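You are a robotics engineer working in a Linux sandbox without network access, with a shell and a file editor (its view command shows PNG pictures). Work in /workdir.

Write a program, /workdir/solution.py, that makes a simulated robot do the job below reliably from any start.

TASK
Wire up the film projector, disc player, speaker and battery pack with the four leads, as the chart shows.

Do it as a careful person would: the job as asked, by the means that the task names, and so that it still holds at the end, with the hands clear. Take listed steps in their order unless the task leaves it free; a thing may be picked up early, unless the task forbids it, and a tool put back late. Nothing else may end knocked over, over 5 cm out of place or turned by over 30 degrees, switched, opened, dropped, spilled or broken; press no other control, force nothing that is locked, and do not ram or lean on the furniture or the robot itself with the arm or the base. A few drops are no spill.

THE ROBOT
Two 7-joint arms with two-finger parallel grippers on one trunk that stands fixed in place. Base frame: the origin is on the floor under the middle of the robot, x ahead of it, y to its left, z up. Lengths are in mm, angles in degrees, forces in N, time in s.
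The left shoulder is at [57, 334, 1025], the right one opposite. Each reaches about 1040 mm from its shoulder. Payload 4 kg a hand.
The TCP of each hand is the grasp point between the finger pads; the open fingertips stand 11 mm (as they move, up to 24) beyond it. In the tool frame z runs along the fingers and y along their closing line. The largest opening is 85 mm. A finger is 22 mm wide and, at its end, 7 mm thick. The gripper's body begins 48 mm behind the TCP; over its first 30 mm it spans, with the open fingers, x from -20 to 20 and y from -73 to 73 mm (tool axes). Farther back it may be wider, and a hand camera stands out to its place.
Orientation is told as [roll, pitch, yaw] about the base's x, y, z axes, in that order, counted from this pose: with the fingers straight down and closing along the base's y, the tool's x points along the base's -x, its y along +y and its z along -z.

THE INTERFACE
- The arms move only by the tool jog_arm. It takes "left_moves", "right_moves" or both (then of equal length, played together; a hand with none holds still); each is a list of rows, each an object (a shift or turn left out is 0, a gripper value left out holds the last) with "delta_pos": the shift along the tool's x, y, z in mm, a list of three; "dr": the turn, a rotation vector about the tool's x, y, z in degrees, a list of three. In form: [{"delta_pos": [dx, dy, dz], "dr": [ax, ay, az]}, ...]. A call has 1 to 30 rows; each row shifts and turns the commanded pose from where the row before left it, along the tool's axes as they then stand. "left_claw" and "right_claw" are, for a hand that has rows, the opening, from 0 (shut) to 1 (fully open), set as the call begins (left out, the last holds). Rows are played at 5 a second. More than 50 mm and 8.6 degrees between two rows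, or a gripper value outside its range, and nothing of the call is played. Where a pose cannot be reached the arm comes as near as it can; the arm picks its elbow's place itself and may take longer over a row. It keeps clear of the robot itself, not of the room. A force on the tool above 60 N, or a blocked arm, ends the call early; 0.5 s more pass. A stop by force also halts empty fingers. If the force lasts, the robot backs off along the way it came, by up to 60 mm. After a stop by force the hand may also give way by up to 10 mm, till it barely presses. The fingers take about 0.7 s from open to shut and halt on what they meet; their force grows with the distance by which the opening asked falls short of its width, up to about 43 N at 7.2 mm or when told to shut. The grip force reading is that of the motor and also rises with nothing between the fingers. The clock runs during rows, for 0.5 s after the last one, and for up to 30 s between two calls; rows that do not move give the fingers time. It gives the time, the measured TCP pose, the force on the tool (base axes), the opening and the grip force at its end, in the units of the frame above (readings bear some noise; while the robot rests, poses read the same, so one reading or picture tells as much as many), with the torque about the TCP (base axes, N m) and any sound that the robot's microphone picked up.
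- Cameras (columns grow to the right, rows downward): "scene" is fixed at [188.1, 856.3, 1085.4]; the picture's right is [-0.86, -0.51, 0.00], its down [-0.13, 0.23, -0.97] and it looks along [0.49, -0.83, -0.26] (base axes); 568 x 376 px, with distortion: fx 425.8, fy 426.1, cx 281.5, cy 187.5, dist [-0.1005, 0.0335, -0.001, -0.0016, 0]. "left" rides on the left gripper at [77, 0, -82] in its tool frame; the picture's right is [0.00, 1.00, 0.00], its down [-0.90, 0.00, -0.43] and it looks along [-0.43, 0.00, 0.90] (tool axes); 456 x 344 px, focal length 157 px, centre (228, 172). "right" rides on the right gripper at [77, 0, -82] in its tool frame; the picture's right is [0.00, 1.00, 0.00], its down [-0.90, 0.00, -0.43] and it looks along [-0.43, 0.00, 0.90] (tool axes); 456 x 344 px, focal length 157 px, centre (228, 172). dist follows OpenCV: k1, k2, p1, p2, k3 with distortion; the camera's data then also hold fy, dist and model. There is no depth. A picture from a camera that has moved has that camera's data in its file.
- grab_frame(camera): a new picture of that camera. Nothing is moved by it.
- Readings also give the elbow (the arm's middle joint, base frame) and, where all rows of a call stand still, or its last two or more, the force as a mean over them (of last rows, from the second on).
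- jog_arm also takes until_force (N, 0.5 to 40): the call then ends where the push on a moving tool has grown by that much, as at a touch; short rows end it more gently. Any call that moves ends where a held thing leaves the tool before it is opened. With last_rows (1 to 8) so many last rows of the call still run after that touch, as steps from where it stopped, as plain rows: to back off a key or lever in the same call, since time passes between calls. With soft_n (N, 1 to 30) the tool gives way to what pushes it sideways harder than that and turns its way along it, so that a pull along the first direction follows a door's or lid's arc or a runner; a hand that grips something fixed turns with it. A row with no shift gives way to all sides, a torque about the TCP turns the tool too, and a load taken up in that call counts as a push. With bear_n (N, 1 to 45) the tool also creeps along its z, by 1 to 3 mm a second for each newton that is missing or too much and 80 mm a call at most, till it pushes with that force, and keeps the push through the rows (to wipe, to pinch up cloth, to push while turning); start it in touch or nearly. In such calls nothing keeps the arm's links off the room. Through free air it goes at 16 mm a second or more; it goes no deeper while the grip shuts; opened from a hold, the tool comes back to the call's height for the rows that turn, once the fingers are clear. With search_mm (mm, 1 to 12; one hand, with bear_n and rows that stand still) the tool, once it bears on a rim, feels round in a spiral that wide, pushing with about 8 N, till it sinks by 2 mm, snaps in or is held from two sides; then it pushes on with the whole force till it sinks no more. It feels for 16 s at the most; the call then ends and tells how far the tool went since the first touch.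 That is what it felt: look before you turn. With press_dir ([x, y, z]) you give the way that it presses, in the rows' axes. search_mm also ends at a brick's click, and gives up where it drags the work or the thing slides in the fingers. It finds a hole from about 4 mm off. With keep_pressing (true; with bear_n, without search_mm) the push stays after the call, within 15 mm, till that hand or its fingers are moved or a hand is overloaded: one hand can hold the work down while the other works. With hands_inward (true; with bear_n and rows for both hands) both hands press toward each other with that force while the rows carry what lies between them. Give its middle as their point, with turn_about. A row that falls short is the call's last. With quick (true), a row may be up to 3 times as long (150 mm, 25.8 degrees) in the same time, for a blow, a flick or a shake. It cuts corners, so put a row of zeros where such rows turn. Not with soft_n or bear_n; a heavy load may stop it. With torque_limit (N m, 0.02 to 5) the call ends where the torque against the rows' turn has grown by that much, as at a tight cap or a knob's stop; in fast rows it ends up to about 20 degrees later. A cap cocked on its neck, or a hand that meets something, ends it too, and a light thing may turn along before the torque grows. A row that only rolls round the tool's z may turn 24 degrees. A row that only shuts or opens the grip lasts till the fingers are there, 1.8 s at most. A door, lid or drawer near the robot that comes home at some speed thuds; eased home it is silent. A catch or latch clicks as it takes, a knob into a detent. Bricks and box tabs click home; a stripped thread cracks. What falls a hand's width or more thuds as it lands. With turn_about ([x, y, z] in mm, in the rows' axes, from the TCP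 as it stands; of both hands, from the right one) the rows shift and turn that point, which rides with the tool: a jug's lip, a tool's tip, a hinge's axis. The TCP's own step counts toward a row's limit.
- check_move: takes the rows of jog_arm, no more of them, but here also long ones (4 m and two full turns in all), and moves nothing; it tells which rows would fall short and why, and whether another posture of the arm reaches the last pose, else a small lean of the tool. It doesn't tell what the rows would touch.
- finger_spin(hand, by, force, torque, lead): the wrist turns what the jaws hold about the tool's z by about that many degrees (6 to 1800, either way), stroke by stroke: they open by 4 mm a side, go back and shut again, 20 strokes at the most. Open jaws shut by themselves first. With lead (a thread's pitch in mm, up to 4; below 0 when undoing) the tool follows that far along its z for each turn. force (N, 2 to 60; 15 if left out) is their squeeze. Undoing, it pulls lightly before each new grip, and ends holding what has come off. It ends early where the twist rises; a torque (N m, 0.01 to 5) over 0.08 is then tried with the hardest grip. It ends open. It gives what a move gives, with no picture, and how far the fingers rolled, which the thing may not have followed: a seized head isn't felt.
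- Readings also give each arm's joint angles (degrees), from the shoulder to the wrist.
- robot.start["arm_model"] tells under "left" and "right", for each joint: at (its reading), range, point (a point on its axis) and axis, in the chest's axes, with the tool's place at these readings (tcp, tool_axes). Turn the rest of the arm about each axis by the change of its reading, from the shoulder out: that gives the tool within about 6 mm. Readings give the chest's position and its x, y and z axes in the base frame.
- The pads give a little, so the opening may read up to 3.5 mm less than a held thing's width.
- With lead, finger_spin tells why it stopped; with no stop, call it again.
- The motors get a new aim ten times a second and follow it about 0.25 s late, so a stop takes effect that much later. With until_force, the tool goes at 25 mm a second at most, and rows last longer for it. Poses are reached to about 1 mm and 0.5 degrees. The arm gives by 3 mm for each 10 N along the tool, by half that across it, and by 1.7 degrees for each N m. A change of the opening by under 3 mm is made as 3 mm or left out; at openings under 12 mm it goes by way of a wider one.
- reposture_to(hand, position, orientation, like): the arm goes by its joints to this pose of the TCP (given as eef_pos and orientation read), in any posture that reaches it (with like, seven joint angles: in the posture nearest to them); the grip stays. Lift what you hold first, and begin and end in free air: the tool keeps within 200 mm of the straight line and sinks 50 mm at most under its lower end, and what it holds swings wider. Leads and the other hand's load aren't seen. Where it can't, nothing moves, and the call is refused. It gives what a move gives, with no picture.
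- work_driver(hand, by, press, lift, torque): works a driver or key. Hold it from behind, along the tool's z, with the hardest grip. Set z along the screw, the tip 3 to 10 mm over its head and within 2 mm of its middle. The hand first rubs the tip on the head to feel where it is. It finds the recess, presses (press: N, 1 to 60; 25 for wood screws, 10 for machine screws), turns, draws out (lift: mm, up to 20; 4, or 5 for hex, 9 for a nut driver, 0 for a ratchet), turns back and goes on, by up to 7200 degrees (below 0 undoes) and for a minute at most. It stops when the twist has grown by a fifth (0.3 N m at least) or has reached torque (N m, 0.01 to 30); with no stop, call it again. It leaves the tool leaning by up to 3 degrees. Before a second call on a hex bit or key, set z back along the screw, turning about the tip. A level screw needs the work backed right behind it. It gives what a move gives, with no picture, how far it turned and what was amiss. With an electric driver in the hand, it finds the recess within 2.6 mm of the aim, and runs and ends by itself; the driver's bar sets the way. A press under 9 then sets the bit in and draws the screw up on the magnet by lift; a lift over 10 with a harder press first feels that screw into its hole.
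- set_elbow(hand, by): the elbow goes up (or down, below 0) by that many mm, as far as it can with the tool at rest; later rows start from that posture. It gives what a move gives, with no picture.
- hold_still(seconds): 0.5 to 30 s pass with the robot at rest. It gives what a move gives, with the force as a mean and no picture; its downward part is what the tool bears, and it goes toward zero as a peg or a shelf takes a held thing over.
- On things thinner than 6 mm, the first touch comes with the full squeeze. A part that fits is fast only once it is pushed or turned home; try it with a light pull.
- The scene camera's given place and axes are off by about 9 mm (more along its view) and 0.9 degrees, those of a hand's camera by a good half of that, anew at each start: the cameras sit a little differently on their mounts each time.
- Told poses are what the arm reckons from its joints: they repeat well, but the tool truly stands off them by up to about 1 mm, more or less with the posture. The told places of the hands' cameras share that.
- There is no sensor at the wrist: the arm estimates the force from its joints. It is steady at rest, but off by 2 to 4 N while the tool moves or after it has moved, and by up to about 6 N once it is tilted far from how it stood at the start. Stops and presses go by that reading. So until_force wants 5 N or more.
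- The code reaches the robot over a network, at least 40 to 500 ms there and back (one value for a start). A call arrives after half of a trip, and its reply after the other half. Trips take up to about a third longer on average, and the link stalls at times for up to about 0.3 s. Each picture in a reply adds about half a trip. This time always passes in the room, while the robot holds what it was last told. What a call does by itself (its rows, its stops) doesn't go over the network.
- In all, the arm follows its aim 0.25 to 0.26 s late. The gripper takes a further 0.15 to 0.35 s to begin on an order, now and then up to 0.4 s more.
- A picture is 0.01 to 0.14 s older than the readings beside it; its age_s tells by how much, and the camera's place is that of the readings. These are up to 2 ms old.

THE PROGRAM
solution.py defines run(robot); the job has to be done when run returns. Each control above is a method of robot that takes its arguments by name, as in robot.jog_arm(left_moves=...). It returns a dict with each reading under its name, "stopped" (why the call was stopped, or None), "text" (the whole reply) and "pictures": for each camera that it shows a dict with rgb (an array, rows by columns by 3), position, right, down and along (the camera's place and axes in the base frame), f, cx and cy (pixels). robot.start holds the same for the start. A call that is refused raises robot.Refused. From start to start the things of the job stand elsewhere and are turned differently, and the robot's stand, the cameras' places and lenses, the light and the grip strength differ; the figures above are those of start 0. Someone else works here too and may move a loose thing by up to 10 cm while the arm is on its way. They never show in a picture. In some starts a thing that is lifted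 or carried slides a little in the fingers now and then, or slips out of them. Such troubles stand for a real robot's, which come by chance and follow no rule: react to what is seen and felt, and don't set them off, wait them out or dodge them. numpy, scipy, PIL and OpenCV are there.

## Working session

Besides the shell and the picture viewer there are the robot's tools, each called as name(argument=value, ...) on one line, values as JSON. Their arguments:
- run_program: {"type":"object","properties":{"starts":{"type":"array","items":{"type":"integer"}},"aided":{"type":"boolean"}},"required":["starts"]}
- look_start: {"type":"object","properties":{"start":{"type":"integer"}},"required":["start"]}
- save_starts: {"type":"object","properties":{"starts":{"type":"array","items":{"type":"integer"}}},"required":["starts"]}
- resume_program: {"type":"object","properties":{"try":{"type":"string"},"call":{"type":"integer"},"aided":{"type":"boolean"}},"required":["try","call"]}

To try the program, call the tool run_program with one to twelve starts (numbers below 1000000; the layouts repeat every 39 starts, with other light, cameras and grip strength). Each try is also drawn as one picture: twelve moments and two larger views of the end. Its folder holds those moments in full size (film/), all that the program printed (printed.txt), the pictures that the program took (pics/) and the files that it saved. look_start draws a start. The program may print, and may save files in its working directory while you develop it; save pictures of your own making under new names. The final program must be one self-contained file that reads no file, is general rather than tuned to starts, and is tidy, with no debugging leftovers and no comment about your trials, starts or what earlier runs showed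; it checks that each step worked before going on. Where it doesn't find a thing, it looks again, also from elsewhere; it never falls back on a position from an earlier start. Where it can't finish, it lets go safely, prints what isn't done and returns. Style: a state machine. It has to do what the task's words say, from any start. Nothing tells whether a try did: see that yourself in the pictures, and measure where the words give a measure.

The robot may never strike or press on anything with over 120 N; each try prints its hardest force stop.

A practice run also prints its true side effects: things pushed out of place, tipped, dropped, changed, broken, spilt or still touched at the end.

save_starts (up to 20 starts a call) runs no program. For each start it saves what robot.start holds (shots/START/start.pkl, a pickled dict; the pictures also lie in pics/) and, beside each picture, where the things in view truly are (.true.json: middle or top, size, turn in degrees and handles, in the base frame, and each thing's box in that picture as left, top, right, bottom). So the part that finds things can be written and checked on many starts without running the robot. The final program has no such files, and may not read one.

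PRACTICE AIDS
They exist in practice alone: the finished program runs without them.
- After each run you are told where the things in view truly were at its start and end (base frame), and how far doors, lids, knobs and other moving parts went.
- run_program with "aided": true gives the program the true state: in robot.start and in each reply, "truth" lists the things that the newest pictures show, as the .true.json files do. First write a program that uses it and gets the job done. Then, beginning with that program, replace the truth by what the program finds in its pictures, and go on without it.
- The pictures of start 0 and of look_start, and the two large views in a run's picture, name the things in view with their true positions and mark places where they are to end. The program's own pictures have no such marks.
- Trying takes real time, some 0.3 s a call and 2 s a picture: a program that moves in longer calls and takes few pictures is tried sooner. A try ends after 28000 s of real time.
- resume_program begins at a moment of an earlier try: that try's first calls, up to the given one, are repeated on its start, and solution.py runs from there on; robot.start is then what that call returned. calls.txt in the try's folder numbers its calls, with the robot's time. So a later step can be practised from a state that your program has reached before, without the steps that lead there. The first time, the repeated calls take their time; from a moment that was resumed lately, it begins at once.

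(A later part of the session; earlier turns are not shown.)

run_program(starts=[4,19,23,18,35,38,1,7,12,16,28,32], aided=true)

```text
start 4: the program ran to its end; ended at 1216 s after 898 calls; force stops 1, the hardest at 60 N; side effects: none; picture: runs/013_start4/film.png
truly, at the start (base frame, mm): white lead middle [604.0, 434.0, 742.0]; white plug middle [715.0, 469.0, 744.0], turned -110.0 degrees; white plug middle [668.0, 337.0, 745.0], turned -110.0 degrees; blue lead middle [505.0, 70.0, 741.0]; blue plug middle [601.0, 212.0, 746.0], turned -86.0 degrees; blue plug middle [619.0, -58.0, 746.0], turned -86.0 degrees; red lead middle [581.0, -163.0, 744.0]; red plug middle [659.0, -104.0, 746.0], turned -81.0 degrees; red plug middle [674.0, -193.0, 746.0], turned -81.0 degrees; green lead middle [577.0, -190.0, 742.0]; green plug middle [671.0, -145.0, 745.0], turned -92.0 degrees; green plug middle [663.0, -244.0, 745.0], turned -93.0 degrees
truly, at the end (base frame, mm): white lead middle [594.0, 225.0, 752.0]; white plug middle [638.0, 343.0, 744.0], turned -61.0 degrees; white plug middle [716.0, 164.0, 777.0], turned -88.0 degrees; blue lead middle [630.0, 107.0, 753.0]; blue plug middle [716.0, 276.0, 776.0], turned -89.0 degrees; blue plug middle [716.0, -62.0, 776.0], turned -90.0 degrees; red lead middle [631.0, 52.0, 761.0]; red plug middle [717.0, 99.0, 776.0], turned -90.0 degrees; red plug middle [716.0, 0.0, 776.0], turned -90.0 degrees; green lead middle [628.0, -255.0, 764.0]; green plug middle [718.0, -190.0, 776.0], turned -90.0 degrees; green plug middle [712.0, -315.0, 784.0], turned -90.0 degrees
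Not plugged in: 5 V IN of the disc player

start 19: the program ran to its end; ended at 535 s after 437 calls; force stops 1, the hardest at 60 N; side effects: none; picture: runs/013_start19/film.png
truly, at the start (base frame, mm): white lead middle [532.0, 381.0, 742.0]; white plug middle [614.0, 463.0, 744.0], turned -82.0 degrees; white plug middle [634.0, 324.0, 745.0], turned -82.0 degrees; blue lead middle [424.0, 70.0, 733.0]; blue plug middle [546.0, 189.0, 746.0], turned -98.0 degrees; blue plug middle [507.0, -79.0, 746.0], turned -98.0 degrees; red lead middle [529.0, -187.0, 742.0]; red plug middle [605.0, -132.0, 746.0], turned -78.0 degrees; red plug middle [624.0, -220.0, 746.0], turned -78.0 degrees; green lead middle [435.0, -271.0, 742.0]; green plug middle [533.0, -237.0, 745.0], turned -99.0 degrees; green plug middle [516.0, -335.0, 745.0], turned -99.0 degrees; battery pack middle [760.0, 130.0, 788.0], turned -90.0 degrees; speaker middle [739.0, -313.0, 825.0], turned -90.0 degrees
truly, at the end (base frame, mm): white lead middle [581.0, 262.0, 760.0]; white plug middle [665.0, 366.0, 776.0], turned -89.0 degrees; white plug middle [666.0, 165.0, 776.0], turned -92.0 degrees; blue lead middle [574.0, 109.0, 757.0]; blue plug middle [666.0, 276.0, 776.0], turned -90.0 degrees; blue plug middle [666.0, -62.0, 776.0], turned -90.0 degrees; red lead middle [583.0, 55.0, 758.0]; red plug middle [666.0, 99.0, 776.0], turned -90.0 degrees; red plug middle [666.0, 0.0, 776.0], turned -90.0 degrees; green lead middle [573.0, -248.0, 762.0]; green plug middle [669.0, -190.0, 776.0], turned -90.0 degrees; green plug middle [651.0, -313.0, 775.0], turned -91.0 degrees; speaker middle [743.0, -313.0, 825.0], turned -89.0 degrees
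All four leads are plugged in.

start 23: the program ran to its end; ended at 652 s after 553 calls; force stops 0; side effects: none; picture: runs/013_start23/film.png
truly, at the start (base frame, mm): white lead middle [445.0, 230.0, 743.0]; white plug middle [535.0, 305.0, 744.0], turned -86.0 degrees; white plug middle [541.0, 163.0, 745.0], turned -89.0 degrees; blue lead middle [494.0, 58.0, 742.0]; blue plug middle [578.0, 207.0, 746.0], turned -82.0 degrees; blue plug middle [618.0, -60.0, 746.0], turned -83.0 degrees; red lead middle [473.0, -140.0, 742.0]; red plug middle [551.0, -87.0, 746.0], turned -85.0 degrees; red plug middle [566.0, -166.0, 746.0], turned -79.0 degrees; green lead middle [530.0, -344.0, 742.0]; green plug middle [588.0, -259.0, 745.0], turned -63.0 degrees; green plug middle [633.0, -348.0, 745.0], turned -63.0 degrees; speaker middle [760.0, -315.0, 825.0], turned -90.0 degrees; battery pack middle [760.0, 130.0, 788.0], turned -90.0 degrees; disc player middle [750.0, 321.0, 774.0], turned -90.0 degrees; film projector middle [771.0, -95.0, 788.0], turned -90.0 degrees
truly, at the end (base frame, mm): white lead middle [583.0, 262.0, 757.0]; white plug middle [665.0, 367.0, 776.0], turned -91.0 degrees; white plug middle [666.0, 164.0, 776.0], turned -92.0 degrees; blue lead middle [581.0, 107.0, 753.0]; blue plug middle [666.0, 277.0, 776.0], turned -90.0 degrees; blue plug middle [665.0, -63.0, 776.0], turned -91.0 degrees; red lead middle [581.0, 49.0, 762.0]; red plug middle [666.0, 98.0, 776.0], turned -92.0 degrees; red plug middle [665.0, 0.0, 776.0], turned -90.0 degrees; green lead middle [580.0, -253.0, 763.0]; green plug middle [667.0, -190.0, 776.0], turned -90.0 degrees; green plug middle [669.0, -315.0, 776.0],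 turned -90.0 degrees
All four leads are plugged in.

start 18: the program ran to its end; ended at 649 s after 471 calls; force stops 0; side effects: none; picture: runs/013_start18/film.png
truly, at the start (base frame, mm): white lead middle [495.0, 260.0, 742.0]; white plug middle [610.0, 273.0, 744.0], turned -121.0 degrees; white plug middle [539.0, 152.0, 745.0], turned -121.0 degrees; blue lead middle [530.0, 3.0, 742.0]; blue plug middle [659.0, 129.0, 746.0], turned -100.0 degrees; blue plug middle [611.0, -137.0, 746.0], turned -100.0 degrees; red lead middle [571.0, -265.0, 742.0]; red plug middle [652.0, -210.0, 746.0], turned -83.0 degrees; red plug middle [663.0, -299.0, 746.0], turned -83.0 degrees; green lead middle [544.0, -354.0, 744.0]; green plug middle [586.0, -259.0, 746.0], turned -53.0 degrees; green plug middle [650.0, -346.0, 745.0], turned -57.0 degrees; speaker middle [810.0, -415.0, 825.0], turned -90.0 degrees; battery pack middle [789.0, 31.0, 788.0], turned -90.0 degrees
truly, at the end (base frame, mm): white lead middle [617.0, 163.0, 761.0]; white plug middle [709.0, 260.0, 776.0], turned -86.0 degrees; white plug middle [694.0, 65.0, 776.0], turned -90.0 degrees; blue lead middle [619.0, -5.0, 755.0]; blue plug middle [715.0, 171.0, 776.0], turned -87.0 degrees; blue plug middle [716.0, -162.0, 776.0], turned -91.0 degrees; red lead middle [625.0, -65.0, 757.0]; red plug middle [694.0, -2.0, 776.0], turned -90.0 degrees; red plug middle [716.0, -100.0, 776.0], turned -89.0 degrees; green lead middle [631.0, -350.0, 757.0]; green plug middle [718.0, -290.0, 776.0], turned -90.0 degrees; green plug middle [717.0, -416.0, 776.0], turned -89.0 degrees; speaker middle [809.0, -414.0, 825.0], turned -88.0 degrees
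All four leads are plugged in.

start 35: the program ran to its end; ended at 551 s after 384 calls; force stops 1, the hardest at 60 N; side effects: none; picture: runs/013_start35/film.png
truly, at the start (base frame, mm): white lead middle [481.0, 235.0, 742.0]; white plug middle [567.0, 313.0, 744.0], turned -85.0 degrees; white plug middle [580.0, 174.0, 745.0], turned -85.0 degrees; blue lead middle [458.0, 58.0, 743.0]; blue plug middle [502.0, 224.0, 747.0], turned -66.0 degrees; blue plug middle [608.0, -24.0, 746.0], turned -66.0 degrees; red lead middle [527.0, -159.0, 742.0]; red plug middle [616.0, -119.0, 746.0], turned -93.0 degrees; red plug middle [611.0, -208.0, 746.0], turned -93.0 degrees; green lead middle [519.0, -209.0, 744.0]; green plug middle [611.0, -161.0, 745.0], turned -89.0 degrees; green plug middle [608.0, -260.0, 745.0], turned -92.0 degrees; speaker middle [760.0, -315.0, 825.0], turned -90.0 degrees; film projector middle [771.0, -95.0, 788.0], turned -90.0 degrees; battery pack middle [760.0, 130.0, 788.0], turned -90.0 degrees
truly, at the end (base frame, mm): white lead middle [582.0, 264.0, 762.0]; white plug middle [664.0, 365.0, 777.0], turned -90.0 degrees; white plug middle [666.0, 163.0, 776.0], turned -90.0 degrees; blue lead middle [577.0, 106.0, 761.0]; blue plug middle [665.0, 275.0, 776.0], turned -89.0 degrees; blue plug middle [666.0, -63.0, 776.0], turned -90.0 degrees; red lead middle [582.0, 47.0, 758.0]; red plug middle [666.0, 97.0, 775.0], turned -89.0 degrees; red plug middle [666.0, 0.0, 776.0], turned -90.0 degrees; green lead middle [582.0, -257.0, 757.0]; green plug middle [668.0, -190.0, 776.0], turned -90.0 degrees; green plug middle [669.0, -315.0, 776.0], turned -90.0 degrees
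All four leads are plugged in.

start 38: the program ran to its end; ended at 546 s after 352 calls; force stops 1, the hardest at 60 N; side effects: none; picture: runs/013_start38/film.png
truly, at the start (base frame, mm): white lead middle [522.0, 287.0, 742.0]; white plug middle [621.0, 347.0, 744.0], turned -96.0 degrees; white plug middle [607.0, 207.0, 745.0], turned -96.0 degrees; blue lead middle [456.0, -14.0, 742.0]; blue plug middle [586.0, 97.0, 746.0], turned -102.0 degrees; blue plug middle [531.0, -168.0, 746.0], turned -102.0 degrees; red lead middle [513.0, -234.0, 742.0]; red plug middle [609.0, -215.0, 746.0], turned -107.0 degrees; red plug middle [583.0, -302.0, 746.0], turned -107.0 degrees; green lead middle [535.0, -509.0, 742.0]; green plug middle [595.0, -425.0, 745.0], turned -64.0 degrees; green plug middle [638.0, -515.0, 745.0], turned -64.0 degrees; speaker middle [753.0, -414.0, 825.0], turned -90.0 degrees; battery pack middle [760.0, 30.0, 788.0], turned -90.0 degrees; disc player middle [760.0, 220.0, 774.0], turned -90.0 degrees
truly, at the end (base frame, mm): white lead middle [581.0, 164.0, 763.0]; white plug middle [665.0, 265.0, 776.0], turned -90.0 degrees; white plug middle [665.0, 63.0, 776.0], turned -89.0 degrees; blue lead middle [579.0, 6.0, 752.0]; blue plug middle [666.0, 175.0, 776.0], turned -89.0 degrees; blue plug middle [666.0, -162.0, 775.0], turned -90.0 degrees; red lead middle [582.0, -50.0, 759.0]; red plug middle [666.0, -3.0, 776.0], turned -90.0 degrees; red plug middle [666.0, -99.0, 775.0], turned -90.0 degrees; green lead middle [582.0, -349.0, 761.0]; green plug middle [669.0, -289.0, 776.0], turned -90.0 degrees; green plug middle [669.0, -415.0, 776.0], turned -90.0 degrees; red hoop middle [645.0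, 787.0, 750.0], turned -90.0 degrees; speaker middle [761.0, -415.0, 825.0], turned -90.0 degrees
All four leads are plugged in.

start 1: the program ran to its end; ended at 1895 s after 1176 calls; force stops 0; side effects: none; picture: runs/013_start1/film.png
truly, at the start (base frame, mm): white lead middle [489.0, 321.0, 742.0]; white plug middle [580.0, 393.0, 744.0], turned -89.0 degrees; white plug middle [584.0, 253.0, 745.0], turned -89.0 degrees; blue lead middle [413.0, -26.0, 731.0]; blue plug middle [499.0, 122.0, 746.0], turned -84.0 degrees; blue plug middle [531.0, -147.0, 746.0], turned -83.0 degrees; red lead middle [512.0, -87.0, 742.0]; red plug middle [592.0, -31.0, 746.0], turned -82.0 degrees; red plug middle [604.0, -120.0, 746.0], turned -82.0 degrees; green lead middle [534.0, -345.0, 742.0]; green plug middle [630.0, -306.0, 745.0], turned -97.0 degrees; green plug middle [618.0, -406.0, 745.0], turned -97.0 degrees; battery pack middle [744.0, 129.0, 788.0], turned -89.0 degrees; disc player middle [760.0, 320.0, 774.0], turned -90.0 degrees; film projector middle [771.0, -95.0, 788.0], turned -90.0 degrees
truly, at the end (base frame, mm): white lead middle [536.0, 331.0, 753.0]; white plug middle [664.0, 365.0, 776.0], turned -89.0 degrees; white plug middle [586.0, 256.0, 745.0], turned -99.0 degrees; blue lead middle [579.0, 106.0, 753.0]; blue plug middle [666.0, 275.0, 776.0], turned -89.0 degrees; blue plug middle [665.0, -63.0, 776.0], turned -90.0 degrees; red lead middle [572.0, 43.0, 761.0]; red plug middle [649.0, 94.0, 776.0], turned -88.0 degrees; red plug middle [664.0, 0.0, 776.0], turned -89.0 degrees; green lead middle [581.0, -250.0, 761.0]; green plug middle [668.0, -190.0, 776.0], turned -90.0 degrees; green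 plug middle [667.0, -315.0, 776.0], turned -89.0 degrees; speaker middle [760.0, -315.0, 825.0], turned -90.0 degrees
Not plugged in: 5 V of the battery pack

start 7: the program ran to its end; ended at 1839 s after 1576 calls; force stops 0; side effects: none; picture: runs/013_start7/film.png
truly, at the start (base frame, mm): white lead middle [532.0, 262.0, 743.0]; white plug middle [644.0, 293.0, 744.0], turned -112.0 degrees; white plug middle [592.0, 162.0, 745.0], turned -112.0 degrees; blue lead middle [519.0, 87.0, 742.0]; blue plug middle [629.0, 218.0, 746.0], turned -92.0 degrees; blue plug middle [619.0, -52.0, 746.0], turned -92.0 degrees; red lead middle [575.0, -174.0, 742.0]; red plug middle [658.0, -123.0, 746.0], turned -86.0 degrees; red plug middle [665.0, -213.0, 746.0], turned -86.0 degrees; green lead middle [489.0, -193.0, 743.0]; green plug middle [590.0, -170.0, 746.0], turned -105.0 degrees; green plug middle [561.0, -266.0, 745.0], turned -107.0 degrees; battery pack middle [810.0, 130.0, 788.0], turned -90.0 degrees
truly, at the end (base frame, mm): white lead middle [631.0, 263.0, 761.0]; white plug middle [715.0, 364.0, 776.0], turned -86.0 degrees; white plug middle [716.0, 165.0, 776.0], turned -91.0 degrees; blue lead middle [624.0, 111.0, 755.0]; blue plug middle [716.0, 276.0, 776.0], turned -89.0 degrees; blue plug middle [716.0, -62.0, 777.0], turned -90.0 degrees; red lead middle [633.0, 48.0, 757.0]; red plug middle [717.0, 98.0, 776.0], turned -90.0 degrees; red plug middle [716.0, 1.0, 776.0], turned -90.0 degrees; green lead middle [632.0, -251.0, 756.0]; green plug middle [718.0, -189.0, 776.0], turned -90.0 degrees
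All four leads are plugged in.

start 12: the program ran to its end; ended at 399 s after 341 calls; force stops 1, the hardest at 60 N; side effects: none; picture: runs/013_start12/film.png
truly, at the start (base frame, mm): white lead middle [411.0, 301.0, 739.0]; white plug middle [488.0, 388.0, 744.0], turned -79.0 degrees; white plug middle [515.0, 250.0, 745.0], turned -79.0 degrees; blue lead middle [444.0, 7.0, 739.0]; blue plug middle [564.0, 130.0, 746.0], turned -96.0 degrees; blue plug middle [534.0, -139.0, 747.0], turned -97.0 degrees; red lead middle [544.0, -162.0, 742.0]; red plug middle [637.0, -134.0, 746.0], turned -101.0 degrees; red plug middle [620.0, -223.0, 746.0], turned -101.0 degrees; green lead middle [489.0, -357.0, 742.0]; green plug middle [564.0, -286.0, 745.0], turned -76.0 degrees; green plug middle [589.0, -383.0, 745.0], turned -76.0 degrees; speaker middle [760.0, -315.0, 825.0], turned -90.0 degrees; film projector middle [771.0, -95.0, 788.0], turned -90.0 degrees; battery pack middle [760.0, 130.0, 788.0], turned -90.0 degrees
truly, at the end (base frame, mm): white lead middle [582.0, 261.0, 759.0]; white plug middle [665.0, 367.0, 775.0], turned -90.0 degrees; white plug middle [666.0, 163.0, 776.0], turned -90.0 degrees; blue lead middle [577.0, 106.0, 760.0]; blue plug middle [666.0, 277.0, 776.0], turned -90.0 degrees; blue plug middle [666.0, -62.0, 776.0], turned -91.0 degrees; red lead middle [582.0, 51.0, 757.0]; red plug middle [666.0, 97.0, 776.0], turned -90.0 degrees; red plug middle [666.0, 0.0, 776.0], turned -89.0 degrees; green lead middle [581.0, -250.0, 762.0]; green plug middle [668.0, -190.0, 776.0], turned -90.0 degrees; green plug middle [669.0, -315.0, 776.0], turned -90.0 degrees
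All four leads are plugged in.

start 16: the program ran to its end; ended at 606 s after 475 calls; force stops 1, the hardest at 60 N; side effects: none; picture: runs/013_start16/film.png
truly, at the start (base frame, mm): white lead middle [585.0, 305.0, 742.0]; white plug middle [681.0, 370.0, 744.0], turned -93.0 degrees; white plug middle [674.0, 230.0, 745.0], turned -93.0 degrees; blue lead middle [531.0, -28.0, 743.0]; blue plug middle [613.0, 122.0, 746.0], turned -81.0 degrees; blue plug middle [655.0, -145.0, 746.0], turned -81.0 degrees; red lead middle [573.0, -158.0, 742.0]; red plug middle [656.0, -108.0, 746.0], turned -87.0 degrees; red plug middle [662.0, -198.0, 746.0], turned -87.0 degrees; green lead middle [568.0, -397.0, 742.0]; green plug middle [654.0, -340.0, 745.0], turned -86.0 degrees; green plug middle [662.0, -440.0, 745.0], turned -86.0 degrees; battery pack middle [786.0, 28.0, 788.0], turned -86.0 degrees
truly, at the end (base frame, mm): white lead middle [633.0, 158.0, 759.0]; white plug middle [714.0, 265.0, 776.0], turned -89.0 degrees; white plug middle [716.0, 60.0, 776.0], turned -86.0 degrees; blue lead middle [629.0, 6.0, 760.0]; blue plug middle [716.0, 175.0, 776.0], turned -90.0 degrees; blue plug middle [717.0, -163.0, 776.0], turned -90.0 degrees; red lead middle [633.0, -53.0, 757.0]; red plug middle [716.0, -5.0, 775.0], turned -90.0 degrees; red plug middle [717.0, -100.0, 776.0], turned -90.0 degrees; green lead middle [631.0, -353.0, 764.0]; green plug middle [719.0, -290.0, 776.0], turned -90.0 degrees; green plug middle [719.0, -415.0, 776.0], turned -90.0 degrees; red hoop middle [695.0, 787.0, 750.0], turned -90.0 degrees; speaker middle [811.0, -415.0, 825.0], turned -90.0 degrees
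All four leads are plugged in.

start 28: the program ran to its end; ended at 2201 s after 2112 calls; force stops 2, the hardest at 60 N; side effects: none; picture: runs/013_start28/film.png
truly, at the start (base frame, mm): white lead middle [584.0, 481.0, 742.0]; white plug middle [691.0, 525.0, 744.0], turned -105.0 degrees; white plug middle [656.0, 389.0, 745.0], turned -105.0 degrees; blue lead middle [486.0, 144.0, 737.0]; blue plug middle [567.0, 294.0, 746.0], turned -81.0 degrees; blue plug middle [611.0, 28.0, 746.0], turned -81.0 degrees; red lead middle [580.0, -17.0, 742.0]; red plug middle [684.0, -5.0, 746.0], turned -122.0 degrees; red plug middle [637.0, -82.0, 746.0], turned -122.0 degrees; green lead middle [505.0, -233.0, 742.0]; green plug middle [564.0, -149.0, 745.0], turned -64.0 degrees; green plug middle [608.0, -238.0, 745.0], turned -63.0 degrees; speaker middle [810.0, -215.0, 825.0], turned -90.0 degrees
truly, at the end (base frame, mm): white lead middle [633.0, 364.0, 756.0]; white plug middle [715.0, 465.0, 776.0], turned -89.0 degrees; white plug middle [700.0, 260.0, 757.0], turned -106.0 degrees; blue lead middle [627.0, 204.0, 752.0]; blue plug middle [716.0, 376.0, 776.0], turned -92.0 degrees; blue plug middle [716.0, 39.0, 776.0], turned -90.0 degrees; red lead middle [634.0, 133.0, 760.0]; red plug middle [717.0, 197.0, 776.0], turned -90.0 degrees; red plug middle [717.0, 101.0, 776.0], turned -90.0 degrees; green lead middle [631.0, -152.0, 764.0]; green plug middle [719.0, -88.0, 776.0], turned -90.0 degrees; green plug middle [719.0, -215.0, 776.0], turned -90.0 degrees
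Not plugged in: 5 V of the battery pack

start 32: the program ran to its end; ended at 418 s after 386 calls; force stops 0; side effects: none; picture: runs/013_start32/film.png
truly, at the start (base frame, mm): white lead middle [428.0, 345.0, 741.0]; white plug middle [511.0, 425.0, 744.0], turned -83.0 degrees; white plug middle [528.0, 286.0, 745.0], turned -83.0 degrees; blue lead middle [438.0, 109.0, 739.0]; blue plug middle [577.0, 209.0, 746.0], turned -106.0 degrees; blue plug middle [501.0, -50.0, 746.0], turned -106.0 degrees; red lead middle [495.0, -157.0, 742.0]; red plug middle [585.0, -121.0, 746.0], turned -95.0 degrees; red plug middle [576.0, -211.0, 746.0], turned -95.0 degrees; green lead middle [538.0, -391.0, 742.0]; green plug middle [617.0, -325.0, 745.0], turned -79.0 degrees; green plug middle [636.0, -423.0, 745.0], turned -79.0 degrees; speaker middle [760.0, -315.0, 825.0], turned -90.0 degrees; film projector middle [771.0, -95.0, 788.0], turned -90.0 degrees
truly, at the end (base frame, mm): white lead middle [580.0, 263.0, 761.0]; white plug middle [663.0, 364.0, 776.0], turned -88.0 degrees; white plug middle [665.0, 163.0, 776.0], turned -91.0 degrees; blue lead middle [580.0, 105.0, 753.0]; blue plug middle [666.0, 274.0, 776.0], turned -89.0 degrees; blue plug middle [666.0, -63.0, 776.0], turned -90.0 degrees; red lead middle [581.0, 50.0, 762.0]; red plug middle [666.0, 97.0, 776.0], turned -90.0 degrees; red plug middle [666.0, 0.0, 776.0], turned -90.0 degrees; green lead middle [582.0, -249.0, 762.0]; green plug middle [669.0, -190.0, 776.0], turned -90.0 degrees; green plug middle [669.0, -315.0, 776.0], turned -90.0 degrees
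All four leads are plugged in.
```

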